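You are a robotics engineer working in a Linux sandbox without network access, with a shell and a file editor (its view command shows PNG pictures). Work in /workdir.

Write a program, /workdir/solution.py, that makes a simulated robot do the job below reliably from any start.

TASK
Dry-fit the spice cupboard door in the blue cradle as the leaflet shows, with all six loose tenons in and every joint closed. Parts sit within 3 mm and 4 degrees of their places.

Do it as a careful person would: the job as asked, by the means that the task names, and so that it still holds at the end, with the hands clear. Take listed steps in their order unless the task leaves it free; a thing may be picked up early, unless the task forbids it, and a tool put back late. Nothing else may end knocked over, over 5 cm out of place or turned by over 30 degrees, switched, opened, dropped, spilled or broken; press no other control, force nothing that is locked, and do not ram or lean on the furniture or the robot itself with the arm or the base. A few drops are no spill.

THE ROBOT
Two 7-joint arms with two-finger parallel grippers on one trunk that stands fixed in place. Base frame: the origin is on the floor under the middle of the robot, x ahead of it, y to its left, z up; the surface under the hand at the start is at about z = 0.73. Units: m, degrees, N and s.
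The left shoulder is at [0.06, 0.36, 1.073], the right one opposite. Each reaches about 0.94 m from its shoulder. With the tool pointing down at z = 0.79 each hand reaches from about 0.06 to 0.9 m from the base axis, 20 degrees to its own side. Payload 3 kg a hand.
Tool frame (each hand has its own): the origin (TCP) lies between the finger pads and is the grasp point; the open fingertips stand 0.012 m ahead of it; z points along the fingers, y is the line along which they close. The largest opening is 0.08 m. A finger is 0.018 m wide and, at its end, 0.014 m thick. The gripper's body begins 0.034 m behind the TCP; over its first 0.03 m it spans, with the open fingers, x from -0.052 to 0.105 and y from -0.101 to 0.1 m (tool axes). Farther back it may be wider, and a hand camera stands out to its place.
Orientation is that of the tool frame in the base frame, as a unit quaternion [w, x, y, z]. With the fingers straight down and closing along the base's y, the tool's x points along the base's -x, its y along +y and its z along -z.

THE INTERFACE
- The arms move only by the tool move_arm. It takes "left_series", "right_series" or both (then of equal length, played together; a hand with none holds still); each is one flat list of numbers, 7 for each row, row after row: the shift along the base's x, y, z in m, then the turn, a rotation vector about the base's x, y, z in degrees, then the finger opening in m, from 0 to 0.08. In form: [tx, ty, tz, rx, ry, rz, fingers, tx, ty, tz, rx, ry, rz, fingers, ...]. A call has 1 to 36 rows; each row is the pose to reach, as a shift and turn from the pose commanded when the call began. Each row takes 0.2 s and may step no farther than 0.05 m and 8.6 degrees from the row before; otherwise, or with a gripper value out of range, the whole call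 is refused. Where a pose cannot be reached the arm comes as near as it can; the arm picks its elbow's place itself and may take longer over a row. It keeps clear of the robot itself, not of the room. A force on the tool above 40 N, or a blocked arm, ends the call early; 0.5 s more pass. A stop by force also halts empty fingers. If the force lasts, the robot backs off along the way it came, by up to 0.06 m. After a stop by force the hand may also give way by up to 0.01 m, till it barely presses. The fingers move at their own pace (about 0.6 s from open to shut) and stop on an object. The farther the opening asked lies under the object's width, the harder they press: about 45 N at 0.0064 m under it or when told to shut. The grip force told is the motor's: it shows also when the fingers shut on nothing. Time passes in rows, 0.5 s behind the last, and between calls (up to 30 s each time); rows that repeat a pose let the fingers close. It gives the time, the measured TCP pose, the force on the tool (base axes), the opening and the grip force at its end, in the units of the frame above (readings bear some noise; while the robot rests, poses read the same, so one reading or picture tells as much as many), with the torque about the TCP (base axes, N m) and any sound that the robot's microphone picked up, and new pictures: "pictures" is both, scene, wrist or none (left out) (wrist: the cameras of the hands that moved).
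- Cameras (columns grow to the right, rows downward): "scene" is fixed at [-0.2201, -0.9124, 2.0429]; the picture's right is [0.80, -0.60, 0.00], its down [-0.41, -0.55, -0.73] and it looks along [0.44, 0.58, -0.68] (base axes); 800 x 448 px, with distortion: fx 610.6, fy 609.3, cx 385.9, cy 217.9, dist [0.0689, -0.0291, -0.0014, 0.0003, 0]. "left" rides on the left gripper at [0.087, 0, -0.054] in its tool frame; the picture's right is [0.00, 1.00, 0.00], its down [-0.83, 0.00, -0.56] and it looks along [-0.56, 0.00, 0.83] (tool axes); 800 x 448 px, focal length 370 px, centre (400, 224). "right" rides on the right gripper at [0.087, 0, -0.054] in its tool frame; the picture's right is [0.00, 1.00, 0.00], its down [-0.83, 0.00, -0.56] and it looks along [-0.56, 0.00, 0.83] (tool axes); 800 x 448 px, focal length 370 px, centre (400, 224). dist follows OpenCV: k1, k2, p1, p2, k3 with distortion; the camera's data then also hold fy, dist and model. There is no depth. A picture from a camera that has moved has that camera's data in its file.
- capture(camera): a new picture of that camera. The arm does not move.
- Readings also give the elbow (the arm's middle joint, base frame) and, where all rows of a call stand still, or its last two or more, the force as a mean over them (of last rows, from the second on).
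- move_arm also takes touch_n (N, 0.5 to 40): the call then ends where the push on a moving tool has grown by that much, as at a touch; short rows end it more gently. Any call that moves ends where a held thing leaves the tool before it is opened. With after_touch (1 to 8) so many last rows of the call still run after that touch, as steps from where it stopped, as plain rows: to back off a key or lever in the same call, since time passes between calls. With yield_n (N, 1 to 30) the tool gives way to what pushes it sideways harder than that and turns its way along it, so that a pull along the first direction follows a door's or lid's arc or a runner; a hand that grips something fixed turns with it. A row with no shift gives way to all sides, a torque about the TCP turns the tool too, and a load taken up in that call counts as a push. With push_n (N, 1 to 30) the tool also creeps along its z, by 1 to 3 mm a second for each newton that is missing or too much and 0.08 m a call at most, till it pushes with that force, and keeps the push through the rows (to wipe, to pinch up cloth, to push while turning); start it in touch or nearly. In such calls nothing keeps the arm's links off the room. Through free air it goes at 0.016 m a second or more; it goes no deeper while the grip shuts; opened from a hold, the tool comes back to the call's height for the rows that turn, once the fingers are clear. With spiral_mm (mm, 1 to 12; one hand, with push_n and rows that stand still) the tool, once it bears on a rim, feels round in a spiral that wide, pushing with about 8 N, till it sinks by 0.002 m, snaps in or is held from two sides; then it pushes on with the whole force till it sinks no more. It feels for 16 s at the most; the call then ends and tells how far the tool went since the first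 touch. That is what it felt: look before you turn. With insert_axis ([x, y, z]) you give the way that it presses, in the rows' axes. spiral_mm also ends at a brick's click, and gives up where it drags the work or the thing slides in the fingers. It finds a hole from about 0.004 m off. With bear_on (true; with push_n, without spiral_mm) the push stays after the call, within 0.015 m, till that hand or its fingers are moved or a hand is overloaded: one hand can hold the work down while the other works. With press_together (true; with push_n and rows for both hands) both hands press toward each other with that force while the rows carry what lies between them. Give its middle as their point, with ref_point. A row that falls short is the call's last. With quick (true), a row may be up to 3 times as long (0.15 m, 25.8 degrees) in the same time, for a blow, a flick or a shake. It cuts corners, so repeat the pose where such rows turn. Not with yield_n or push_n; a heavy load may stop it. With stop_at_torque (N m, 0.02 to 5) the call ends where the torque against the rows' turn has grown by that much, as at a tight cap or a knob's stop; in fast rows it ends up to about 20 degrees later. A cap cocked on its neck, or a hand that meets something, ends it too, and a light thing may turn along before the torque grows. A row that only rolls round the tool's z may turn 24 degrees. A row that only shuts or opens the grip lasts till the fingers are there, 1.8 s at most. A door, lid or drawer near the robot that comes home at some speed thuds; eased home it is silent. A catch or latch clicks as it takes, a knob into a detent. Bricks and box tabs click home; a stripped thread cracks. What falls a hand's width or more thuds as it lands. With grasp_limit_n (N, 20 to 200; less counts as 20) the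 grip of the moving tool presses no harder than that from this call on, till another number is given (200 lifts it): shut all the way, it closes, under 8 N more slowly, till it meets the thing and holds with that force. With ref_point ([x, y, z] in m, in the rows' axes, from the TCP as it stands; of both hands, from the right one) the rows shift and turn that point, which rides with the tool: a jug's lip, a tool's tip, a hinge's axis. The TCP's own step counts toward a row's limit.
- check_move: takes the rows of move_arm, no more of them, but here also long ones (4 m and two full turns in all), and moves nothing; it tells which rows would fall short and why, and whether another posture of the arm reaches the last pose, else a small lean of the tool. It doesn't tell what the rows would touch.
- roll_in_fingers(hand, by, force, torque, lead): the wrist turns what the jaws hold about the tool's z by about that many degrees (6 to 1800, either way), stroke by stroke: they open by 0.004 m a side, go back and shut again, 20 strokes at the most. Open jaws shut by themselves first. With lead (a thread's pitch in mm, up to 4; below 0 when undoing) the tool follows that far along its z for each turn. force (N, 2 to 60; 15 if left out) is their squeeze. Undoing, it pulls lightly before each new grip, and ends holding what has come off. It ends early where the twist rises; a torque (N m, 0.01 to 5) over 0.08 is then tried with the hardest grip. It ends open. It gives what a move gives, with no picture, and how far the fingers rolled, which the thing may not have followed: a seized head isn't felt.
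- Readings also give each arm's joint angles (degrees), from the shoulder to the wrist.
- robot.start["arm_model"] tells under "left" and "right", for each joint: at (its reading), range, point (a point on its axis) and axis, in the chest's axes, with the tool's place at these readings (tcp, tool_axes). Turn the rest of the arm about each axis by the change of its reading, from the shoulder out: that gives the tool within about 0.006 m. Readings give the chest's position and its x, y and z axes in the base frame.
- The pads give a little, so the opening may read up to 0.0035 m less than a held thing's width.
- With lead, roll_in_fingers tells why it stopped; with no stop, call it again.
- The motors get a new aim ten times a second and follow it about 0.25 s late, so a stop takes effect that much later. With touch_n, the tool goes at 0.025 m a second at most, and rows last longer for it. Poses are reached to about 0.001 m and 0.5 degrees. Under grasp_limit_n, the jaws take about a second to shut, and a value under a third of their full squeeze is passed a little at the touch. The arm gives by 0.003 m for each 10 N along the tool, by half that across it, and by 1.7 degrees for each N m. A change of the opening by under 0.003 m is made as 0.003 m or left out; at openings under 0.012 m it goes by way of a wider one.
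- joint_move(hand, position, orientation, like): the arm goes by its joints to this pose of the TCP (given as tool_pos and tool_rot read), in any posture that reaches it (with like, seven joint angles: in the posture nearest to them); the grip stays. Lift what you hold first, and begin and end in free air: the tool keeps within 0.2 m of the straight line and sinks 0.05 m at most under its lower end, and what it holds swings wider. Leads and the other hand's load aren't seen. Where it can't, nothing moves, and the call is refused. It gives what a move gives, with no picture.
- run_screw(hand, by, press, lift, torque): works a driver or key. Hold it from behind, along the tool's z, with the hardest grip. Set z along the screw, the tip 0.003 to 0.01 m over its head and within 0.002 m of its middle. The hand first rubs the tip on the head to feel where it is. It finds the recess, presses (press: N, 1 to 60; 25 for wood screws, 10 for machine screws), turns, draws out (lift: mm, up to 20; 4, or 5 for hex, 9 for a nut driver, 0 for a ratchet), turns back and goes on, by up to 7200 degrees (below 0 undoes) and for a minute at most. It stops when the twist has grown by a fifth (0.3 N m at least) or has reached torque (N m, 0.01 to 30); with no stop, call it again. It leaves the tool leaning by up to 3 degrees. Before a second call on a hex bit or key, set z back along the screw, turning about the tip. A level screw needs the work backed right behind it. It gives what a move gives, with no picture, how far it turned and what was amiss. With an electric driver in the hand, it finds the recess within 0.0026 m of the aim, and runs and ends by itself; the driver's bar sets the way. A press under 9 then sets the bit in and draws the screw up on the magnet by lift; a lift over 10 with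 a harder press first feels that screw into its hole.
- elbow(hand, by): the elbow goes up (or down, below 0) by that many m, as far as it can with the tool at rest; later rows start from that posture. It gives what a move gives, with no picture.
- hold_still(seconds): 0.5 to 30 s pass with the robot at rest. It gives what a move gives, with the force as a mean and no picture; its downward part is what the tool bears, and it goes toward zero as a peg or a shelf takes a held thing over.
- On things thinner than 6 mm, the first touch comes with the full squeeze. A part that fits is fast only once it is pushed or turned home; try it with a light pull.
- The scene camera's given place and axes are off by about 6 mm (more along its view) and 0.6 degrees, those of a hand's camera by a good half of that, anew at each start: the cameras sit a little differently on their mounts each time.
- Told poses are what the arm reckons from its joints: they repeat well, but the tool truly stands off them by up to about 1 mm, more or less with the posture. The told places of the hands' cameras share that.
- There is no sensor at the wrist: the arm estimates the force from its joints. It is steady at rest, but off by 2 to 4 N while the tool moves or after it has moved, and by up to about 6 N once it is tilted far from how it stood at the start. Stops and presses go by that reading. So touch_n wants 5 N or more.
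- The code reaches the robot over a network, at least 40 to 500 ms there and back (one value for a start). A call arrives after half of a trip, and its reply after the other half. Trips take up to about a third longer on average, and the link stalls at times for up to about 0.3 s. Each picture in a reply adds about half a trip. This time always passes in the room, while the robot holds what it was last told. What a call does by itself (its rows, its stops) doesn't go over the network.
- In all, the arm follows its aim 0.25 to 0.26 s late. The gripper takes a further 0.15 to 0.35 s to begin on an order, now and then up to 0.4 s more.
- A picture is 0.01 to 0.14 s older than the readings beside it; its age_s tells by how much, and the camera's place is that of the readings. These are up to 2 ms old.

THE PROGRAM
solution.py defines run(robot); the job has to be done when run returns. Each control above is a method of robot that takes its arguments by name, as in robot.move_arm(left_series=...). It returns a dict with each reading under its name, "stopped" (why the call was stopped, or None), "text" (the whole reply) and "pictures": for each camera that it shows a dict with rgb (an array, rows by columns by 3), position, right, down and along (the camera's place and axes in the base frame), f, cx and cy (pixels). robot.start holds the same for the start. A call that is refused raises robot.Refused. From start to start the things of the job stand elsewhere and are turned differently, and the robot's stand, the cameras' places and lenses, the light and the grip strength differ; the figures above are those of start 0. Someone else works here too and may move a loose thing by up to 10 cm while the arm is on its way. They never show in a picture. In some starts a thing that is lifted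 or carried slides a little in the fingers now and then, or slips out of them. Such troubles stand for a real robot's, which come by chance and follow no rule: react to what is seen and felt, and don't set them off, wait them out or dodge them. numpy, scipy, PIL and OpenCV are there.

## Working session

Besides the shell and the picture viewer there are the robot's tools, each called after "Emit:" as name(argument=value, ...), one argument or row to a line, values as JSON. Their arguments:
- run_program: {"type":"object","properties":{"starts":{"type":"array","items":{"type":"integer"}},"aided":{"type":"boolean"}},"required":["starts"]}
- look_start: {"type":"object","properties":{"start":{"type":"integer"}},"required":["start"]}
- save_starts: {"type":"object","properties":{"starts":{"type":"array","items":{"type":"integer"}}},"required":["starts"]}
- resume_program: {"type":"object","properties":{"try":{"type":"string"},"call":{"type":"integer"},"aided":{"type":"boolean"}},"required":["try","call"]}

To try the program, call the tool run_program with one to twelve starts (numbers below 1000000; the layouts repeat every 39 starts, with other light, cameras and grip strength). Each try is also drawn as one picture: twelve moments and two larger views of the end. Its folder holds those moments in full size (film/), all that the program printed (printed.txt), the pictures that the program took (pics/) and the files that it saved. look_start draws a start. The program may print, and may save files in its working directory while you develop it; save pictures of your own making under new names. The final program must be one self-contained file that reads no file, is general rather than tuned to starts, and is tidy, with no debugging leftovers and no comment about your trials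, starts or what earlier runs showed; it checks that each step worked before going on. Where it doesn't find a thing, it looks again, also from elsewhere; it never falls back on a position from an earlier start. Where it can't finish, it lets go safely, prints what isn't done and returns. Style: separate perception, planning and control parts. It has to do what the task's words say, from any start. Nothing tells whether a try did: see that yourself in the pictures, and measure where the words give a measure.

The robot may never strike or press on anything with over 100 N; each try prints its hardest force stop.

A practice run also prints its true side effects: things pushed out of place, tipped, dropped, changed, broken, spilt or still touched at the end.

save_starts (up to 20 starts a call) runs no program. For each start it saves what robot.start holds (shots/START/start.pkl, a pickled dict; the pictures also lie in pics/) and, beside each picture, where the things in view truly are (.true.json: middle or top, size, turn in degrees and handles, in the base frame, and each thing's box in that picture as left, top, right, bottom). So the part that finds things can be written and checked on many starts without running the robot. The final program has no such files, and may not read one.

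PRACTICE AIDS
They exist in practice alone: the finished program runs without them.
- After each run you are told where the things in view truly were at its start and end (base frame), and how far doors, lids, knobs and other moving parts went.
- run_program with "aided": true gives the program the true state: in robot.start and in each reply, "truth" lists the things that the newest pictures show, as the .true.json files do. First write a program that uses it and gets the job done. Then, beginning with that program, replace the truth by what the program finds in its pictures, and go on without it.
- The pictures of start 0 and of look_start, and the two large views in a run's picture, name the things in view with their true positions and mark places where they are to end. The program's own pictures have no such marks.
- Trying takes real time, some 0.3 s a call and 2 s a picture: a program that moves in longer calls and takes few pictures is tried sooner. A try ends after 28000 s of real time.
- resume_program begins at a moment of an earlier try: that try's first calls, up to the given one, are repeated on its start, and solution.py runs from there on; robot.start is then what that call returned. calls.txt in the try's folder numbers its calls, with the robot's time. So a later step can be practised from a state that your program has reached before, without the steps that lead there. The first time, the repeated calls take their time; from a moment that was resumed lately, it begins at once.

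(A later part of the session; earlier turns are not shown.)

```bash
cd /workdir; ls; wc -l src/*.py solution.py; cmp solution.py dev/solution_041.py && echo same; cat src/f_arm.py
```

```text
all.txt
build.sh
dev
mont.py
pics
runs
shots
solution.py
src
start0
v
   174 src/a_geometry.py
   161 src/b_kit.py
   384 src/c_fit.py
   263 src/d_find.py
   274 src/d_scene.py
   702 src/e_plan.py
   188 src/f_arm.py
   476 src/g_job.py
  2622 solution.py
  5244 total
same


# =============================================================================
# Control
# =============================================================================

class Mishap(Exception):
    """Something went otherwise than planned; the step is looked at and tried anew."""


class OutOfReach(Mishap):
    """A hand stays short of its goal although nothing holds it back."""


class Impasse(Exception):
    """The job can't be finished."""


SOFTEST, STIFFEST = 1260, 3300
"""Newtons per metre that the aim lies under a tool which bears on something; it depends on the arm's posture."""
SPLAY = 0.22
"""How far such a tool is driven away from the shoulder, for each length that it gives way upward."""
PARKING_POSTURE = [-26.0, -46.0, 0.0, 152.0, 0.0, 74.0, -71.0]
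"""Joint angles, with the elbow up, for the parking pose of either arm."""


def eased(strides):
    """Fractions of a way that is so many full strides long, with short steps at both ends."""
    count = int(np.ceil(strides)) + (2 if strides > 0.4 else 0)
    ramp = np.minimum(np.arange(count), np.arange(count)[::-1]) if count else np.zeros(1)
    steps = np.minimum((ramp + 1) / 3, 1)
    return np.cumsum(steps) / steps.sum()


class Arm:
    """Moves one arm to poses in the kit frame.

    `aim` is the pose last commanded, in the base frame; `frame` maps kit poses to such poses.
    """

    def __init__(self, robot, hand):
        self.robot, self.hand = robot, hand
        self.reading = robot.start
        self.reach = Reach(robot.start, hand)
        self.calibration = Calibration(self.told.inv @ camera_pose(robot.start["pictures"][hand]))
        self.aim, self.frame = self.told, self.calibration.kit
        self.opening, self.least_gap = FULLY_OPEN, -np.inf
        self.parked = False

    @property
    def told(self):
        w, *xyz = self.reading[self.hand + "_tool_rot"]
        return Pose(self.reading[self.hand + "_tool_pos"], Rotation.from_quat([*xyz, w]).as_matrix())

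    @property
    def tool(self):
        return self.frame.inv @ self.told

    @property
    def gap(self):
        return self.reading[self.hand + "_finger_gap"]

    @property
    def force(self):
        return np.array(self.reading[self.hand + "_contact_force"])

    @property
    def is_twisted(self):
        return abs(self.reading[self.hand + "_joint angles"][2]) > 40

    def play(self, poses, **options):
        """Command a row for each of these base-frame poses."""
        self.parked = False
        for first in range(0, len(poses), 24):
            rows = poses[first:first + 24]
            series = [float(value) for pose in rows
                      for value in (*(pose.t - self.aim.t), *rotvec_of(pose.R @ self.aim.R.T) / DEG, self.opening)]
            try:
                self.reading = self.robot.move_arm(**{self.hand + "_series": series}, **options)
            except self.robot.Refused as refusal:
                raise Mishap(f"the {self.hand} arm refused a move: {refusal}") from refusal
            self.aim = self.told if self.reading["stopped"] else rows[-1]
            if self.reading["stopped"]:
                raise Mishap(f"the {self.hand} arm was stopped: {self.reading['stopped']}")
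            if self.gap < self.least_gap:
                raise Mishap(f"the {self.hand} hand has lost what it held")

    def rows(self, goals, stride):
        """Rows that lead by way of these poses, easing in and out of each."""
        corners, rows = [self.aim] + [self.frame @ goal for goal in goals], []
        for start, end in zip(corners, corners[1:]):
            turned = np.abs(self.reach.angles(end) - self.reach.angles(start)).sum()
            strides = max(np.linalg.norm(end.t - start.t) / stride, turned / 7)
            if strides > 0.05 or end is corners[-1]:
                rows += self.reach.line(start, end, eased(strides))
        return rows

    def move(self, *goals, stride=0.02):
        """Go through free air by way of these poses, and make sure that the last is reached."""
        for _ in range(2):
            self.play(self.rows(goals, stride))
            error = self.aim.step_to(self.told)
            if np.all(np.abs(error) < spread(2, 1.5)):
                self.aim = self.aim.nudged(0.3 * error)
                return
            self.aim, goals = self.told, goals[-1:]
            if np.linalg.norm(self.force) > 9:
                raise Mishap(f"the {self.hand} hand has met something")
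        raise OutOfReach(f"the {self.hand} hand doesn't get to its place")

    def push(self, pose, *levels, contact=-np.inf):
        """Aim at these heights above a pose, one after the other, whether or not the tool can follow.

        `contact` is the height at which it is expected to bear on something. Returns the height at which it ends.
        """
        goal, rows = self.frame @ pose, []
        inward = unit((self.reach.shoulder - goal.t) * (1, 1, 0))
        at = (self.frame.inv @ self.aim).t[2] - pose.t[2]
        for level in levels:
            count = int(np.ceil(abs(level - at) / (0.005 if level < at else 0.012))) or 1
            rows += [goal.shifted(Z * height + inward * SPLAY * max(contact - height, 0))
                     for height in np.linspace(at, level, count + 1)[1:]]
            at = level
        self.play(rows)
        return self.tool.t[2] - pose.t[2]

    def bear_down(self, pose, force, enough=-0.004):
        """Lower the tool to a pose and on, till it presses with a force or is low enough; then ease off.

        The aim is set against any sideways drift. Returns the tool's height above the pose.
        """
        idle, level, height, drift = self.force[2], -0.003, 0.001, np.zeros(3)
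        for _ in range(10):
            height = self.push(pose.shifted(-drift), level, contact=height)
            drift = np.clip(drift + 0.6 * (self.tool.t - pose.t) * (1, 1, 0), -2 * MM, 2 * MM)
            missing = force - max(self.force[2] - idle, (height - level) * SOFTEST)
            if missing < 3 or height < enough:
                break
            level -= missing / STIFFEST
        with suppress(Mishap):  # a stop by force eases off as well
            self.push(pose, height - 0.5 * MM, contact=height)
        return height

    def grip(self, opening):
        self.opening, self.least_gap = opening, -np.inf
        self.play([self.aim])

    def hold(self, width):
        """Shut the fingers and tell whether a thing of that width is between them; if so, watch that it stays."""
        self.grip(0)
        held = self.gap > width - 0.004
        self.least_gap = width - 0.004 if held else -np.inf
        return held

    def look(self):
        self.play([self.aim], pictures="wrist")
        return View(self.reading["pictures"][self.hand], self.hand, self.told, self.gap, self.calibration)

    def back_off(self):
        """Let go of whatever is between the fingers, and draw back."""
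        self.grip(max(self.opening, min(self.gap + 0.012, FULLY_OPEN)))
        if self.tool.t[2] < 0.33:
            with suppress(OutOfReach):
                self.move(self.tool @ Pose(-Z * 0.06))

    def put_down(self):
        """Go straight down till the load touches something, and leave it there."""
        with suppress(Mishap):
            self.play(self.rows([self.tool.shifted(-Z * self.tool.t[2])], 0.02), touch_n=7)
        self.back_off()

    def park(self):
        if not self.parked:
            self.frame = self.calibration.kit
            with suppress(OutOfReach):
                self.move(self.tool.shifted(Z * max(0.3 - self.tool.t[2], 0)),
                          self.frame.inv @ parking_pose(self.hand), stride=0.048)
            self.untwist()
            self.parked = True

    def untwist(self):
        """Take up the usual posture at the parking pose; steep hand poses leave the elbow swung aside."""
        pose = parking_pose(self.hand)
        *xyz, w = Rotation.from_matrix(pose.R).as_quat().tolist()
        with suppress(self.robot.Refused):
            self.reading = self.robot.joint_move(hand=self.hand, position=pose.t.tolist(), orientation=[w, *xyz],
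                                                 like=PARKING_POSTURE)
            self.aim = self.told
```

```bash
cd /workdir; cat src/e_plan.py
```

```text
# =============================================================================
# Planning
# =============================================================================

HANDS = {"left": 1, "right": -1}
OTHER = {"left": "right", "right": "left"}
HOVER = 0.025
FULLY_OPEN = 0.08
DRAG_DEPTH, RUN_UP = 3.5 * MM, 6 * MM
"""How far under a part's top the fingertips are aimed to drag it, and how far behind it they begin to push."""
CAMERA_MOUNT, CAMERA_SLANT = np.array([0.087, 0, -0.054]), 34
DOWN = np.diag([-1.0, 1.0, -1.0])
FROM_ABOVE = [(distance, slant, CAMERA_SLANT) for distance in (0.29, 0.35, 0.41) for slant in (25, 12)]
CLOSE_UP = [(distance, 48, 48) for distance in (0.15, 0.19, 0.24, 0.3)]
"""The camera's distance, slant and gaze for looking at a spot, the best first."""


def tool_pose(position, yaw=0.0, pitch=0.0, roll=0.0):
    """A tool pose; with all angles zero the fingers point down and close along y."""
    return Pose(position, turn(Z, yaw) @ turn(Y, pitch) @ turn(X, roll) @ DOWN)


def looking_at(target, distance, azimuth, slant, gaze=CAMERA_SLANT):
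    """The tool pose from which the hand camera sees a target, toward `azimuth` and `slant` off the vertical.

    The camera's own axis is `gaze` off the vertical.
    """
    tool = tool_pose((0, 0, 0), azimuth, CAMERA_SLANT - gaze)
    eye = target - distance * (turn(Z, azimuth) @ turn(Y, -slant) @ -Z)
    return tool.shifted(eye - tool(CAMERA_MOUNT))


def parking_pose(hand):
    """Where a hand waits while the other works, in the base frame."""
    return tool_pose((0.34, 0.5 * HANDS[hand], 1.12), -45 * HANDS[hand])


class Reach:
    """A simple model of how far one arm can stretch and twist, in the base frame."""

    def __init__(self, start, hand):
        model = start["arm_model"][hand]
        points, tcp = np.array(model["point"]), np.array(model["tcp"])
        self.hand, self.side = hand, HANDS[hand]
        self.shoulder = points[0] + start["chest position"]
        self.upper_arm = np.linalg.norm(points[3] - points[0])
        self.forearm = np.linalg.norm(points[4] - points[3])
        self.hand_length = abs((tcp - points[4]) @ model["axis"][6])
        self.wrist_offset = np.linalg.norm(np.cross(tcp - points[4], model["axis"][6]))
        self.twist_middle, self.twist_span = np.mean(model["range"][6]), np.ptp(model["range"][6]) / 2

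    def strain(self, positions, axes):
        """A cost for each of several tool poses; infinite for those out of reach."""
        x, z = axes[..., 0], axes[..., 2]
        hub = positions - self.hand_length * z - self.shoulder
        forearm = hub
        for _ in range(2):
            outward = unit(forearm - (forearm * z).sum(-1, keepdims=True) * z)
            wrist = hub - self.wrist_offset * outward
            span, ahead = np.linalg.norm(wrist, axis=-1, keepdims=True), unit(wrist)
            along = (self.upper_arm ** 2 - self.forearm ** 2 + span ** 2) / (2 * span)
            rise = np.sqrt(np.maximum(self.upper_arm ** 2 - along ** 2, 0))
            forearm = wrist - along * ahead - rise * unit(Z - ahead[..., 2:] * ahead)
        spare = self.upper_arm + self.forearm - span[..., 0]
        twist = self.side * np.arctan2((np.cross(outward, x) * z).sum(-1), -(outward * x).sum(-1)) / DEG
        twist_spare = self.twist_span - np.abs((twist - self.twist_middle + 180) % 360 - 180)
        other = parking_pose(OTHER[self.hand]).t
        possible = ((spare > 0.014) & (span[..., 0] > 0.24) & (twist_spare > 15)
                    & ((unit(forearm) * z).sum(-1) < np.cos(27 * DEG))
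                    & (np.linalg.norm((hub + self.shoulder - other)[..., :2], axis=-1) > 0.28))
        return np.where(possible, np.maximum(0.05 - spare, 0) * 60 + np.maximum(60 - twist_spare, 0) / 30, np.inf)

    def angles(self, pose):
        """A tool pose's yaw, wound as the last joint has it, and its swing from the vertical about x and y."""
        swing = unit(np.cross(pose.R[:, 2], Z)) * (180 - pose.lean)
        yaw = Pose(R=rotation(-swing * DEG) @ pose.R @ DOWN).yaw
        dx, dy, _ = pose.t - self.hand_length * pose.R[:, 2] - self.shoulder
        middle = np.arctan2(dy, dx) / DEG + self.side * self.twist_middle
        return np.array([(yaw - middle + 180) % 360 - 180 + middle, *swing[:2]])

    def line(self, start, end, fractions):
        """Tool poses at these fractions of the way from one pose to another."""
        a, b = np.r_[self.angles(start), start.t], np.r_[self.angles(end), end.t]
        return [Pose(position, rotation((x * DEG, y * DEG, 0)) @ turn(Z, yaw) @ DOWN)
                for yaw, x, y, *position in a + np.outer(fractions, b - a)]


WRIST = Shape().solid((-145, 62), (-120, 120), (-290, -158))
"""The arm behind the hand, which reaches back to the robot however the hand is turned."""


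def hands_at(poses, closed, opened):
    """The hand and the wrist at each of some tool poses in the kit frame."""
    boxes, groups = hand_shape(closed, opened).boxes, []
    for pose in poses:
        along = pose.R[:, 2]
        sideways = unit(np.cross(along, X + 0.01 * Z))
        groups += [(pose, boxes), (Pose(pose.t, np.array([np.cross(sideways, along), sideways, along]).T), WRIST.boxes)]
    return Boxes(*groups)


SCREWDRIVERS = Shape().solid((165, 240), (-380, -160), (-10, 225))
ROAMING = 0.1
"""How far someone may have moved a part that stands free."""


def obstacles(scene, parts, roaming=0.0):
    widening = np.array([[-1, -1, 0], [1, 1, 0]]) * roaming
    return Boxes(*[(Pose(), shape.boxes) for shape in (SHAPES["table"], SHAPES["kit"], SCREWDRIVERS)],
                 (scene.leaflet.pose, scene.leaflet.shape.boxes),
                 *[(part.pose, bounds(part.kind) + widening * (part.play is STANDING)) for part in parts])


class Grasp:
    """A way to hold a part: `pose` is the tool's in the part's frame, and `top` the face that it comes from.

    With an `approach` of its own the hand comes in askew, to keep off something beside the
    part, which then turns square as the fingers shut; `span` is the room that it takes between them.
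    """

    def __init__(self, kind, pose, top, cost, approach=None):
        closing = np.abs(pose.R[:, 1]) > 0.5
        self.kind, self.pose, self.top, self.cost, self.approach = kind, pose, top, cost, approach or pose
        self.width = SIZES[kind][closing][0]
        across, square, deep = np.abs(self.approach.R[closing][0])
        self.span = (self.width + 2 * abs(self.approach.t[closing][0]) + 0.02 * across + 0.024 * deep) / square
        self.release = self.width + 0.012
        self.openings = np.minimum(self.span + (0.022, 0.014, 0.008), FULLY_OPEN)
        self.play = spread(np.where(closing, 0.4, np.where(top, 0.5, 0.8)), np.where(closing, 1, 0.3))

    def hand(self, part_pose, opening):
        return hands_at([part_pose @ self.pose], self.width, opening)

    @property
    def fits(self):
        """Whether only the pads touch the part."""
        hands = Boxes((self.pose, hand_shape(self.width, self.width).boxes),
                      (self.approach, hand_shape(self.span, self.span).boxes))
        return self.span < FULLY_OPEN - 0.006 and hands.clearance(bulk(self.kind, Pose())) > 0

    def above(self, part_pose, height):
        """The tool's pose on its way in, which leads down along the faces to be gripped."""
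        closing = part_pose.R @ self.pose.R[:, 1]
        return (part_pose @ self.approach).shifted(unit(Z - closing[2] * closing) * height)

    def opening_at(self, part_pose, around):
        """The widest opening with which the hand has room to come to a part, or None."""
        def has_room(opening):
            return all(hands_at([self.above(part_pose, height)], self.width, opening).clearance(around) > 0
                       for height in (0, 0.02, 0.045))

        return first(filter(has_room, self.openings)) if has_room(self.openings[-1]) else None

    def turned(self, half_turn):
        return Grasp(self.kind, half_turn @ self.pose, half_turn(self.top), self.cost)

    def held(self, before):
        """The part's pose in the tool frame once the fingers, in shutting, have centred and squared it."""
        if self.approach is not self.pose:
            return self.pose.inv
        off = before @ self.pose
        return Pose(off.t * (1, 0, 1), rotation(rotvec_of(off.R) * Y)) @ self.pose.inv


def pinch(kind, top, closing, tilt, shift, depth):
    """The tool's pose, in a part's frame, with the fingertips reaching so deep under its `top` face."""
    along = turn(closing, tilt) @ -top
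    fingertip = (12 * np.cos(tilt * DEG) + 9 * abs(np.sin(tilt * DEG))) * MM
    axes = np.array([np.cross(closing, along), closing, along]).T
    return Pose(shift + top * (SIZES[kind] / 2 + fingertip - depth), axes)


def top_grasps(kind):
    """The ways to hold a part near its top end: by its faces and, for a rail, also by its edges."""
    offsets = (0, -25, 25) if kind == "panel" else (0, -20, 20, -40, 40) if "stile" in kind else (0,)
    leans = (0, -4, 4) if kind == "panel" else (0, -10, 10) if "stile" in kind else (0,)
    closings = (Y, -Y, -X, X) if kind in RAILS else (Y, -Y)
    for closing, tilt, offset, lean in itertools.product(closings, range(-30, 31, 10), offsets, leans):
        pose = pinch(kind, Z, closing, tilt, X * offset * MM, GRIP_DEPTHS[kind])
        edge = Pose(SIZES[kind] / 2 * (0, -np.sign(lean), -1))
        cost = (tilt / 15) ** 2 + abs(offset) / 15 + 6 * abs(closing[0]) + abs(lean) / 2
        yield Grasp(kind, pose, Z, cost, edge @ Pose(R=turn(X, lean)) @ edge.inv @ pose if lean else None)


def low_grasps(part):
    """The ways to hold a part by a side that is up as it lies."""
    size, up, faces = SIZES[part.kind], part.pose.R[2], (*np.eye(3), *-np.eye(3))
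    for top, closing in itertools.permutations(faces, 2):
        along = np.cross(closing, top)
        height, width, length = np.abs([top, closing, along]) @ size
        if top @ up > 0.55 and top @ closing == 0 and width < 0.06:
            for tilt, offset, share in itertools.product(range(-40, 41, 10), (0, -1, 1, -2, 2), (1, 0.88, 0.7, 0.5)):
                depth = share * min(height - 1.2 * MM, GRIP_DEPTHS[part.kind])
                if depth > 4.5 * MM:
                    pose = pinch(part.kind, top, closing, tilt, along * offset * min(length, 0.2) / 8, depth)
                    yield Grasp(part.kind, pose, top, (tilt / 20) ** 2 + abs(offset) / 2 + 8 * (1 - share))


def askew_grasps(part):
    """The low grasps with the hand turned about the vertical and rolled."""
    for grasp, yaw, roll in itertools.product(low_grasps(part), range(-40, 41, 10), (0, -18, 18)):
        if yaw or roll:
            approach = Pose(grasp.pose.t, turn(part.pose.R[2], yaw) @ grasp.pose.R @ turn(X, roll))
            yield Grasp(part.kind, grasp.pose, grasp.top, grasp.cost + (abs(yaw) + abs(roll)) / 5, approach)


GRASPS = {kind: [grasp for grasp in top_grasps(kind) if grasp.fits] for kind in SIZES}


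def side_by_side(held, taken):
    """Whether one hand can come to a part that the other holds, and that other hand then leave it."""
    def hand(grasp, opening, back):
        return Boxes((grasp.pose @ Pose(-Z * back), hand_shape(grasp.width, opening).boxes))

    return held.pose.R[:, 2] @ taken.pose.R[:, 2] < 0.5 and all(
        hand(held, held.release, leaving).clearance(hand(taken, taken.openings[1], coming)) > MM
        for leaving, coming in ((0, 0), (0, 0.02), (0.02, 0), (0, 0.05), (0.05, 0)))


def touching(spot, attitude):
    """The tool pose in which the lowest part of the shut fingertips rests on a spot."""
    corner = np.clip(-attitude[2, 0] / 0.1, -1, 1)
    return Pose(spot - attitude @ (9 * corner, 0, 12) * MM, attitude)


def contact(part, pose, direction):
    """The tool pose in which the shut fingertips, coming along a direction toward a pose, touch a part; or None."""
    tips, body = Shape().solid((-9, 9), (-14, 14), (-8, 12)).boxes, bulk(part.kind, part.pose)
    pose = pose.shifted(-direction * 0.2)
    for _ in range(12):
        distance = Boxes((pose, tips)).clearance(body)
        if distance < 0.2 * MM:
            return pose
        pose = pose.shifted(direction * distance)
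    return None


def pushing_poses(part, heading):
    """Tool poses in which the shut fingertips stand just behind a part, to push it along a heading."""
    heights, azimuth = part.pose(corners(part.kind))[:, 2], np.arctan2(heading[1], heading[0]) / DEG
    for yaw, pitch, roll, height in itertools.product(range(0, 360, 90), range(-45, 46, 15), (0, -15, 15),
                                                      np.linspace(heights.min() + 2 * MM, heights.max() - 5 * MM, 4)):
        spot = np.r_[part.pose.t[:2], height]
        pose = contact(part, touching(spot, tool_pose(spot, azimuth + yaw, pitch, roll).R), heading)
        pose = pose and pose.shifted(-heading * RUN_UP)
        if pose and hands_at([pose, pose.shifted(Z * 0.015)], 0, 0).clearance(bulk(part.kind, part.pose)) > 0:
            yield pose


def dragging_poses(part, dice):
    """Tool poses in which the shut fingertips bear on a part from above."""
    for place, angles in dice.uniform(-1, 1, (1500, 2, 3)):
        spot = part.pose(place * np.minimum(SIZES[part.kind], 0.2) / 4)
        pose = contact(part, touching(spot, tool_pose(spot, *angles * (180, 45, 10)).R), -Z)
        if pose:
            yield pose.shifted(-Z * DRAG_DEPTH)


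def sliding_moves(part, dice):
    """The ways to slide a part: the effort, the shift, and the tool poses to start from, the squarest first.

    It can be pushed along and across its length, and dragged, less surely, in any direction.
    """
    def ranked(poses):
        return tuple(sorted(poses, key=lambda pose: (180 - pose.lean) / 10 + 100 * pose.t[2]
                            + 10 * np.hypot(*(pose(Z * 0.012) - part.pose.t)[:2]) / SIZES[part.kind].max()))

    x, y, _ = max(part.pose.R.T * SIZES[part.kind][:, None] * (1, 1, 0), key=np.linalg.norm)
    skew = (np.arctan2(y, x) / DEG + 45) % 90 - 45
    headings = [turn(Z, azimuth + skew * (abs(skew) > 12)) @ X for azimuth in range(0, 360, 30)]
    drags = ranked(dragging_poses(part, dice))
    ways = [(1, heading, ranked(pushing_poses(part, heading))) for heading in headings[::3]]
    ways += [(2.5, heading, drags) for heading in headings]
    return [(effort + 3 * length, heading * length, starts)
            for effort, heading, starts in ways for length in (0.025, 0.045, 0.07, 0.11, 0.16)]


def stages(pose, shift):
    return [pose.shifted(shift * share) for share in np.linspace(0.125, 1, 8)]


def can_slide(kind, pose, shift, around):
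    """Whether nothing stands in the way of a part that is slid along, and it keeps away from the board's edge."""
    slim = bounds(kind) - np.sign(bounds(kind)) * 2 * MM
    return (inset(pose.t + shift) >= min(inset(pose.t), 0.02)
            and Boxes(*[(stage, slim) for stage in stages(pose, shift)]).clearance(around) > 0)


def search_pattern(count):
< truncated lines 292-460 >
...(part, grasp, loose)
        if part.kind == "tenon" or self.setbacks > 2:
            places = sorted(places, key=lambda seat: seat.depth)
        return first(Transfer(part, seat, hand, grasp, flip, transfer.opening)
                     for seat in places for _, _, flip in cheapest(self.deliveries(seat, hand, [grasp]))
                     if grasp.hand(seat.pose @ flip, grasp.release).clearance(around) > 0)

    def detour(self, part, spots, helps, grasps=None):
        """A transfer of a part to one of the spots after which `helps()` is true, or None."""
        home = part.pose
        for spot in spots:
            part.pose = spot.pose
            helpful = helps()
            part.pose = home
            transfer = helpful and self.direct(part, spot, grasps=grasps)
            if transfer:
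                return transfer
        return None

    # ---- what to do next ----

    def next_move(self, seats, loose):
        """The next Transfer or Slide for these empty seats: one that fills a seat, or makes that possible.

        Parts that have fallen come first, then the rail that is most in the way, then the first seat.
        """
        pairs = [(part, seat) for seat in seats for part in loose if part.kind == seat.kind]
        if seats[0].kind in RAILS and pairs:
            nearest = min((part for part, _ in pairs), key=lambda part: np.abs(part.pose.t[:2] / (1, 2.5)).max())
            foremost = [(part, seat) for part, seat in pairs if part is nearest]
        else:
            foremost = [(part, seat) for part, seat in pairs if seat is seats[0]]
        fallen = [(part, seat) for part, seat in pairs if has_fallen(part)]
        for pairs in (fallen, foremost, pairs):
            transfers = list(filter(None, (self.direct(*pair) for pair in pairs)))
            if transfers:
                return min(transfers, key=lambda transfer: transfer.cost)
            for part, seat in pairs:
                transfer = self.clear_way(part, seat, loose) or self.bring_nearer(part, seat, loose)
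                if transfer:
                    return transfer
            for part in filter(has_fallen, dict.fromkeys(part for part, _ in pairs)):
                move = self.rescue(part, seats, loose) or self.make_room(part, seats, loose)
                if move:
                    return move
        return None

    def clear_way(self, part, seat, loose):
        """A transfer that takes away a rail which stands in the hand's way, or None."""
        rails = [rail for rail in loose if rail.kind in RAILS and rail is not part]
        for count in (1, 2, 3):
            for rail, *rest in itertools.combinations(rails, count):
                if self.direct(part, seat, (rail, *rest)):
                    spots = itertools.islice(self.free_spots(rail, rail.pose.t + (-0.15, 0.15, 0), loose), 150)
                    transfer = self.detour(rail, spots, lambda: self.direct(part, seat, rest))
                    if transfer:
                        return transfer
        return None

    def bring_nearer(self, part, seat, loose):
        """A transfer that stands a part where it can be taken anew for its seat, or None."""
        def easy():
            onward = self.direct(part, seat)
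            return onward and onward.cost < 5 + 2 * self.setbacks

        if part.pose.lean > 60:
            return None
        if part.kind == "panel":
            return self.detour(part, filter(None, [seat.stopover]), easy)
        spots = self.free_spots(part, np.array([-0.19, (part.pose.t[1] + seat.pose.t[1]) / 2, 0]), loose)
        return self.detour(part, itertools.chain(itertools.islice(spots, 150), self.racks_for(part)), easy)

    # ---- parts that have fallen over ----

    def rescue(self, part, seats, loose):
        """The most direct move that brings a fallen part nearer to its seat, or None."""
        return (self.righting(part, seats, loose) or self.lay_open(part, seats, loose, low_grasps(part))
                or self.lay_open(part, seats, loose, askew_grasps(part)) or self.sliding(part))

    def make_room(self, part, seats, loose):
        """A transfer of the top stile that frees a fallen part, or None: to the front notch, else to a board's end."""
        stile = first(other for other in loose if other.kind == "top stile" and other is not part)
        if stile is None:
            return None
        pose = standing(stile.kind, STILE_NOTCHES["bottom stile"], 0, RACK_FLOOR)
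        notch = Seat("the front notch", stile.kind, pose, RACK_DEPTHS[stile.kind])
        ends = (spot for spot in self.free_spots(stile, np.array([-0.07, 0.38, 0]), loose)
                if abs(spot.pose.t[1] - part.pose.t[1]) > 0.2 and self.direct(stile, spot))
        is_vacant = bulk(stile.kind, pose.shifted(Z * MM)).clearance(self.around()) > 0
        spots = itertools.chain([notch] * bool(is_vacant), itertools.islice(ends, 1))
        return self.detour(stile, spots, lambda: self.rescue(part, seats, loose))

    def lifts(self, part, grasps):
        """The cost, hand, grasp and opening of each way to lift a part with one of these grasps."""
        grasps, around = list(grasps), self.around(part)
        costs = {hand: self.takings(part.pose, hand, grasps) for hand in HANDS}
        openings = {grasp: grasp.opening_at(part.pose, around) for grasp in grasps
                    if min(costs[hand][grasp] for hand in HANDS) < np.inf}
        return cheapest((costs[hand][grasp] + grasp.cost + (grasp.openings[0] - opening) / 0.005, hand, grasp, opening)
                        for grasp, opening in openings.items() if opening and grasp.fits for hand in HANDS)

    def righting(self, part, seats, loose):
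        """A transfer in which one hand lifts a part as it lies and the other takes it over by its top, or None."""
        around, lifts, takes = self.around(part), self.lifts(part, low_grasps(part)), {hand: [] for hand in HANDS}
        grasps = [grasp for grasp in GRASPS[part.kind] if grasp.approach is grasp.pose]
        goals = [seat for seat in seats if seat.kind == part.kind]
        asides = list(itertools.islice(self.resting_places(part, grasps[0], loose), 6))
        for hand, seat in itertools.product(HANDS, goals + asides if lifts else []):
            for cost, grasp, flip in cheapest(self.deliveries(seat, hand, grasps))[:8]:
                if grasp.hand(seat.pose @ flip, grasp.release).clearance(around) > 0:
                    takes[hand] += [(cost + 6 * (seat in asides), seat, grasp.turned(half_turn), flip @ half_turn)
                                    for half_turn in SYMMETRIES[part.kind]]
        choices = cheapest((lift[0] + take[0], lift[1:], take[1:])
                           for lift in lifts[:150] for take in takes[OTHER[lift[1]]])
        tried = set()
        for cost, (giver, held, opening), (seat, taken, flip) in choices:
            pair = (giver, held, taken.pose.t.round(4).tobytes(), taken.pose.R.round(3).tobytes())
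            if pair not in tried and len(tried) < 3000:
                tried.add(pair)
                meeting = side_by_side(held, taken) and self.meeting(part.kind, giver, held, taken)
                if meeting:
                    onward = Transfer(part, seat, OTHER[giver], taken, flip, taken.openings[1])
                    midair = Seat("the other hand", part.kind, meeting)
                    return Transfer(part, midair, giver, held, Pose(), opening, cost, onward)
        return None

    def meeting(self, kind, giver, held, taken):
        """A pose for a part, low over the board, at which both hands can hold it with these grasps; or None."""
        a, b = held.pose.R[:, 2], taken.pose.R[:, 2]
        across = unit(b - a) * HANDS[giver]
        ahead = unit(np.cross(a + b + 0.01 * held.pose.R[:, 0], across))
        attitude = np.array([ahead, across, np.cross(ahead, across)])
        middle = self.calibrations[giver].kit.inv((0.5, 0, 0))[1]
        choices = list(itertools.product((-0.15, -0.21, -0.27), (0.17, 0.24, 0.33), (0, -20, 20, 90, -90, 180)))
        poses = [Pose((x, middle, z), turn(Y, swing) @ attitude) for x, z, swing in choices]
        costs = np.array(choices)[:, :2] @ (-15, 10)
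        for hand, grasp in ((giver, held), (OTHER[giver], taken)):
            tools = [pose @ grasp.pose for pose in poses]
            costs += self.strain(hand, tools) + [(180 - tool.lean) / 8 + 6 * max(-tool.R[0, 2], 0) for tool in tools]
            costs[[tool.lean < 80 for tool in tools]] = np.inf
        around = self.around(roaming=0.03)
        return first(pose for _, pose in cheapest(zip(costs, poses))
                     if all(boxes.clearance(around) > 0.02
                            for boxes in (held.hand(pose, FULLY_OPEN), taken.hand(pose, FULLY_OPEN), bulk(kind, pose))))

    def lay_open(self, part, seats, loose, grasps):
        """A transfer, with one of these grasps, that lays a part where there is room to take it anew; or None."""
        def easy():
            return (first(self.direct(part, seat) for seat in seats if seat.kind == part.kind)
                    or self.righting(part, seats, loose))

        grasps = list(dict.fromkeys(grasp for _, _, grasp, _ in self.lifts(part, grasps)))
        for top in dict.fromkeys(tuple(grasp.top) for grasp in grasps):
            chosen = [grasp for grasp in grasps if tuple(grasp.top) == top][:60]
            spots = (spot for spot in itertools.islice(self.free_spots(part, part.pose.t, loose, np.array(top)), 300)
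                     if self.direct(part, spot, grasps=chosen))
            transfer = self.detour(part, itertools.islice(spots, 0, 36, 3), easy, chosen)
            if transfer:
                return transfer
        return None

    def sliding(self, part):
        """The first Slide of the easiest series of them after which a part can be lifted, or None."""
        around, kinds = self.around(part), (list(low_grasps(part)), list(askew_grasps(part)))
        grasps = [grasp for some in kinds for grasp in self.dice.permutation(some)[:80] if grasp.fits]
        moves = [(effort + 0.3 * self.setbacks * self.dice.random(), shift, starts)
                 for effort, shift, starts in sliding_moves(part, self.dice)]

        @functools.cache
        def usable(pose, starts):
            starts = [start.shifted(pose.t - part.pose.t) for start in starts]
            roomy = (start for start in starts if hands_at([start], 0, 0).clearance(around) > 0)
            return list(itertools.islice(((hand, start) for start in roomy for hand in HANDS
                                          if self.strain(hand, [start], 0.06)[0] < np.inf), 40))

        def slide_from(pose, shift, starts):
            return first(Slide(part, hand, pose.inv @ start, shift) for hand, start in usable(pose, starts)
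                         if self.strain(hand, [start.shifted(shift)])[0] < np.inf
                         and hands_at([start.shifted(Z * 0.03), *stages(start, shift)], 0, 0).clearance(around) > 0)

        def is_liftable(pose):
            return any(strain < np.inf and grasp.opening_at(pose, around)
                       for hand in HANDS for grasp, strain in self.takings(pose, hand, grasps).items())

        queue, reached = [(effort, part.pose, None, *move) for effort, *move in moves], set()
        while queue and len(reached) < 120:
            queue.sort(key=lambda option: -option[0])
            cost, pose, opener, shift, starts = queue.pop()
            cell = tuple(np.rint((pose.t + shift)[:2] / 0.02))
            free = cell not in reached and can_slide(part.kind, pose, shift, around)
            slide = free and slide_from(pose, shift, starts)
            if slide:
                pose, opener = settled(part.kind, pose.shifted(shift), around), opener or slide
                if is_liftable(pose):
                    return opener
                reached.add(cell)
                queue += [(cost + effort, pose, opener, *move) for effort, *move in moves]
        return None

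    # ---- poses for pressing and looking, and the ways between ----

    def pressing(self, spot):
        """The hand and the tool's attitude with which to press on a spot in the open."""
        attitudes = [tool_pose(spot, yaw, pitch) for yaw in range(0, 360, 45) for pitch in (0, -10, 10, -20, 20)]
        costs = {(hand, i): strain + (180 - pose.lean) / 5 for hand in HANDS
                 for i, (pose, strain) in enumerate(zip(attitudes, self.strain(hand, attitudes, 0.05)))}
        hand, i = min(costs, key=costs.get)
        return hand, attitudes[i].R

    def watching(self, hand, spot, worker):
        """A pose from which a hand sees the door's face at a spot, well away from the `worker` tool there."""
        choices = list(itertools.product((0.36, 0.40, 0.44, 0.48), (35, 45, 55, 65)))
        poses = [looking_at(spot, distance, -HANDS[hand] * azimuth, 64, 60) for distance, azimuth in choices]
        working = hands_at([worker.shifted(Z * drop) for drop in (0, -0.08, -0.16)], 0, 0.04)
        room = np.array([hands_at([pose], 0, FULLY_OPEN).clearance(working) for pose in poses])
        ahead = self.calibrations[hand].kit([pose.t for pose in poses])[:, 0]
        costs = self.strain(hand, poses) + np.array(choices) @ (12, 0.05)
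        return poses[np.argmin(costs + 200 * np.maximum(0.045 - room, 0) + 200 * np.maximum(0.33 - ahead, 0))]

    def viewpoints(self, hand, spot, azimuths, stations):
        """Poses from which a hand sees a spot toward these azimuths, as near as is safe, in the order of their yaw."""
        around, kit, poses = self.around(roaming=0.03), self.calibrations[hand].kit, []
        for azimuth in azimuths:
            trials = [looking_at(spot, distance, azimuth, slant, gaze) for distance, slant, gaze in stations]
            poses.append(first(pose for pose, strain in zip(trials, self.strain(hand, trials)) if strain < np.inf
                               and hands_at([pose], 0, FULLY_OPEN).clearance(around) > 0.03))
        return sorted(filter(None, poses), key=lambda pose: self.reaches[hand].angles(kit @ pose)[0])

    def way(self, hand, start, goal, opening, load=None):
        """Waypoints from one kit pose to another: up, across as low as is clear, and down."""
        around, kit = self.around(roaming=ROAMING), self.calibrations[hand].kit
        height = goal.t[2]
        while True:
            ends = [pose.shifted(Z * max(height - pose.t[2], 0)) for pose in (start, goal)]
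            line = self.reaches[hand].line(kit @ ends[0], kit @ ends[1], np.linspace(0, 1, 25))
            poses = [kit.inv @ pose for pose in line]
            swept = [hands_at(poses, 0, opening)]
            if load:
                slid = load.pose.shifted(Z * GRIP_DEPTHS[load.kind] / 3)
                swept.append(Boxes(*[(pose @ slid, bounds(load.kind)) for pose in poses]))
            if min(boxes.clearance(around) for boxes in swept) > 0.018 or height > 0.42:
                return [*ends, goal]
            height += 0.015
```

```bash
cd /workdir; sed -n 288,465p src/e_plan.py
```

```text
            and Boxes(*[(stage, slim) for stage in stages(pose, shift)]).clearance(around) > 0)


def search_pattern(count):
    """Level offsets that start at none and spread outward evenly."""
    return [turn(Z, 137.5 * rank + 40 * count) @ X * 0.6 * MM * np.sqrt(rank) for rank in range(count)]


class Seat:
    """Where a part belongs.

    `depth` is how far above its place it meets its guides, and `force` how hard it may be pressed.
    To feel whether it goes in it is aimed a `probe` past their rim, and may `lag` by a share of that.
    A part that can't stand by itself may wait in the `stopover` for the other hand.
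    """

    def __init__(self, name, kind, pose, depth=0.0, guides=(), force=8.0, probe=0.0065, lag=0.6):
        self.name, self.kind, self.pose = name, kind, pose
        self.depth, self.guides, self.force, self.probe, self.lag = depth, guides, force, probe, lag
        self.part, self.jammed, self.stopover = None, False, None

    def takes(self, part):
        """Whether a part stands in this seat's guides, though maybe not home."""
        rise = part.pose.t[2] - self.pose.t[2]
        return (part.kind == self.kind and rise < min(self.depth - 0.004, 0.02)
                and mismatch(part.pose, self.pose.shifted(Z * rise), self.kind, SYMMETRIES[self.kind]) < 0.004)

    def guiding_parts(self):
        """The parts that this one goes into, and those that they stand in."""
        return [part for guide in self.guides for part in (guide.part, *guide.guiding_parts())]

    def aim(self):
        """The seat's pose, shifted and turned to suit its guides as they stand."""
        if not self.guides:
            return self.pose
        meant, actual = [], []
        for guide in self.guides:
            nearest = np.clip(guide.pose.inv(self.pose.t + Z), *bounds(guide.kind)[0])
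            meant.append(guide.pose(nearest))
            actual.append(guide.part.pose(nearest))
        meant, shifts = np.array(meant), np.array(actual) - meant
        slope = np.polyfit(meant[:, 1], shifts[:, 0], 1)[0] if len(meant) > 1 else 0
        return Pose(self.pose.t + shifts.mean(0) * (1, 1, 0), turn(Z, -slope / DEG) @ self.pose.R)


def leaflet_steps():
    """The seats of the door, step by step as the leaflet has them; the panel farther from its rack goes first."""
    sides = ("left", "middle", "right")
    bottom = Seat("bottom stile", "bottom stile", standing("bottom stile", 0, 0, 12), 0.024)
    lower = [Seat(f"lower {side} tenon", "tenon", standing("tenon", 0, y, 36), 0.021, [bottom], 32, lag=0.35)
             for side, y in zip(sides, JOINTS)]
    rails = [Seat(f"{side} rail", kind, standing(kind, 0, y, 57, yaw), 0.019, [bottom], 20)
             for side, y, kind, yaw in zip(sides, JOINTS, ("end rail", "twin rail", "end rail"), (-90, 90, 90))]
    panels = [Seat(f"{side} panel", "panel", standing("panel", 0, y / 2, 49), 0.133, pair)
              for side, y, pair in zip(sides[::2], JOINTS[::2], (rails[:2], rails[1:]))]
    panels[0].stopover = Seat("the other opening", "panel", panels[1].pose, panels[1].depth, rails[1:])
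    upper = [Seat(f"upper {side} tenon", "tenon", standing("tenon", 0, y, 161), 0.021, [rail], 32)
             for side, y, rail in zip(sides, JOINTS, rails)]
    top = Seat("top stile", "top stile", standing("top stile", 0, 0, 182), 0.019, upper, 28, 0.011)
    return [[bottom], lower, rails, panels[:1], panels[1:], upper, [top]]


class Transfer:
    """One hand takes a part to a seat; `flip` turns a symmetric part end for end on the way.

    With an `onward` transfer, the seat is the place in the air at which the other hand takes over.
    """

    def __init__(self, part, seat, hand, grasp, flip, opening, cost=0.0, onward=None):
        self.part, self.seat, self.hand, self.grasp = part, seat, hand, grasp
        self.flip, self.opening, self.cost, self.onward = flip, opening, cost, onward


class Slide:
    """One hand pushes or drags a part: the tool goes from `start`, in the part's frame, along a `shift`."""

    def __init__(self, part, hand, start, shift):
        self.part, self.hand, self.start, self.shift = part, hand, start, shift


def has_fallen(part):
    """Whether a part lies about, or is a tenon that stands out of its rack."""
    return part.play is LYING or part.kind == "tenon" and part.play is STANDING


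def cheapest(choices):
    return sorted((choice for choice in choices if choice[0] < np.inf), key=lambda choice: choice[0])


class Planner:
    """Chooses transfers and ways that are in reach and touch nothing; the more `setbacks`, the more varied."""

    def __init__(self, scene, reaches, calibrations):
        self.scene, self.reaches, self.calibrations = scene, reaches, calibrations
        self.setbacks, self.dice = 0, np.random.default_rng(0)

    def strain(self, hand, poses, rise=0.0):
        """The arm's strain at kit poses, or as far above them, whichever is worse."""
        kit = self.calibrations[hand].kit
        positions = kit(np.reshape([pose.t for pose in poses], (-1, 3)))
        axes = kit.R @ np.reshape([pose.R for pose in poses], (-1, 3, 3))
        strains = np.maximum(*[self.reaches[hand].strain(positions + Z * lift, axes) for lift in (0, rise)])
        return strains + self.dice.random(len(poses)) * self.setbacks

    def around(self, *without, roaming=0.0):
        """The obstacles, but for these parts."""
        parts = [part for part in self.scene.parts + self.scene.ghosts if part not in without and not part.holder]
        return obstacles(self.scene, parts, roaming)

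    def takings(self, pose, hand, grasps):
        """The cost of taking a part at a pose with each of these grasps."""
        return dict(zip(grasps, self.strain(hand, [pose @ grasp.approach for grasp in grasps], 0.06)))

    def deliveries(self, seat, hand, grasps):
        """The cost, grasp and flip of each way in which a hand reaches a seat from above."""
        pairs = [(grasp, flip) for grasp in grasps for flip in SYMMETRIES[seat.kind]
                 if seat.pose.R[2] @ flip(grasp.top) > 0.5]
        strains = self.strain(hand, [seat.pose @ flip @ grasp.pose for grasp, flip in pairs], seat.depth + HOVER)
        return [(strain + grasp.cost, grasp, flip) for strain, (grasp, flip) in zip(strains, pairs)]

    def direct(self, part, seat, without=(), grasps=None):
        """The cheapest single transfer of a part to a seat, or None."""
        grasps, around, choices = grasps or GRASPS[part.kind], self.around(part, *without), []
        if core(part.kind, seat.pose).clearance(around) < 0:
            return None
        for hand in HANDS:
            costs = self.takings(part.pose, hand, grasps)
            choices += [(cost + costs[grasp], hand, grasp, flip)
                        for cost, grasp, flip in self.deliveries(seat, hand, grasps)]
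        for cost, hand, grasp, flip in cheapest(choices):
            opening = grasp.opening_at(part.pose, around)
            if opening and grasp.hand(seat.pose @ flip, grasp.release).clearance(around) > 0:
                return Transfer(part, seat, hand, grasp, flip, opening, cost)
        return None

    # ---- places to put things aside ----

    def free_spots(self, part, near, loose, top=Z):
        """Places on the board where a part can rest out of the way with that face up, nearest first."""
        around, attitude = self.around(part), np.roll(np.eye(3), 2 - np.argmax(np.abs(top)), axis=0)
        attitude = attitude if top.sum() > 0 else turn(X, 180) @ attitude
        half = np.abs(attitude) @ SIZES[part.kind] / 2
        margin = np.array([20, 20, -1] if top[2] else [26, 26, -1]) * MM
        work = np.array([other.pose.t[:2] for other in loose if other is not part]
                        + [(0, joint * MM) for joint in JOINTS])
        spots = np.array(list(itertools.product(range(-220, 101, 20), range(-420, 421, 30), [0]))) * MM
        for spot in spots[np.argsort(np.linalg.norm((spots - near)[:, :2], axis=1))]:
            if part.kind == "tenon" or np.linalg.norm(work - spot[:2], axis=1).min() > 0.1:
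                for yaw in (90, -90, 0, 180)[::1 if part.kind == "end rail" or not top[2] else 2]:
                    place = upright(*spot + Z * half, yaw)
                    room = Boxes((place, np.array([[-half - margin, half + margin]])))
                    if inset(place([-half, half])).min() > 0 and room.clearance(around) > 0:
                        yield Seat("a free spot", part.kind, place @ Pose(R=attitude))

    def racks_for(self, part):
        """The empty places in the racks that take a part."""
        others = [other for other in self.scene.parts if other is not part]
        return [Seat("its rack", kind, pose, RACK_DEPTHS[kind]) for kind, pose in RACK_PLACES
                if kind == part.kind and has_room(Body(kind, pose), others)]

    def resting_places(self, part, grasp, loose):
        """Where a part that is held with a grasp can be set down: in an empty rack, or else on the board."""
        yield from self.racks_for(part)
        if part.kind != "panel":
            yield from itertools.islice(self.free_spots(part, part.place.t, loose, grasp.top), 150)

    def setting_down(self, transfer, loose):
        """A transfer that gets rid of the part which is held in another, or None.

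        The racks come last for a part that may sit askew in the fingers.
        """
        part, hand, grasp, around = transfer.part, transfer.hand, transfer.grasp, self.around()
        places = self.resting_places(part, grasp, loose)
        if part.kind == "tenon" or self.setbacks > 2:
            places = sorted(places, key=lambda seat: seat.depth)
        return first(Transfer(part, seat, hand, grasp, flip, transfer.opening)
                     for seat in places for _, _, flip in cheapest(self.deliveries(seat, hand, [grasp]))
                     if grasp.hand(seat.pose @ flip, grasp.release).clearance(around) > 0)
```

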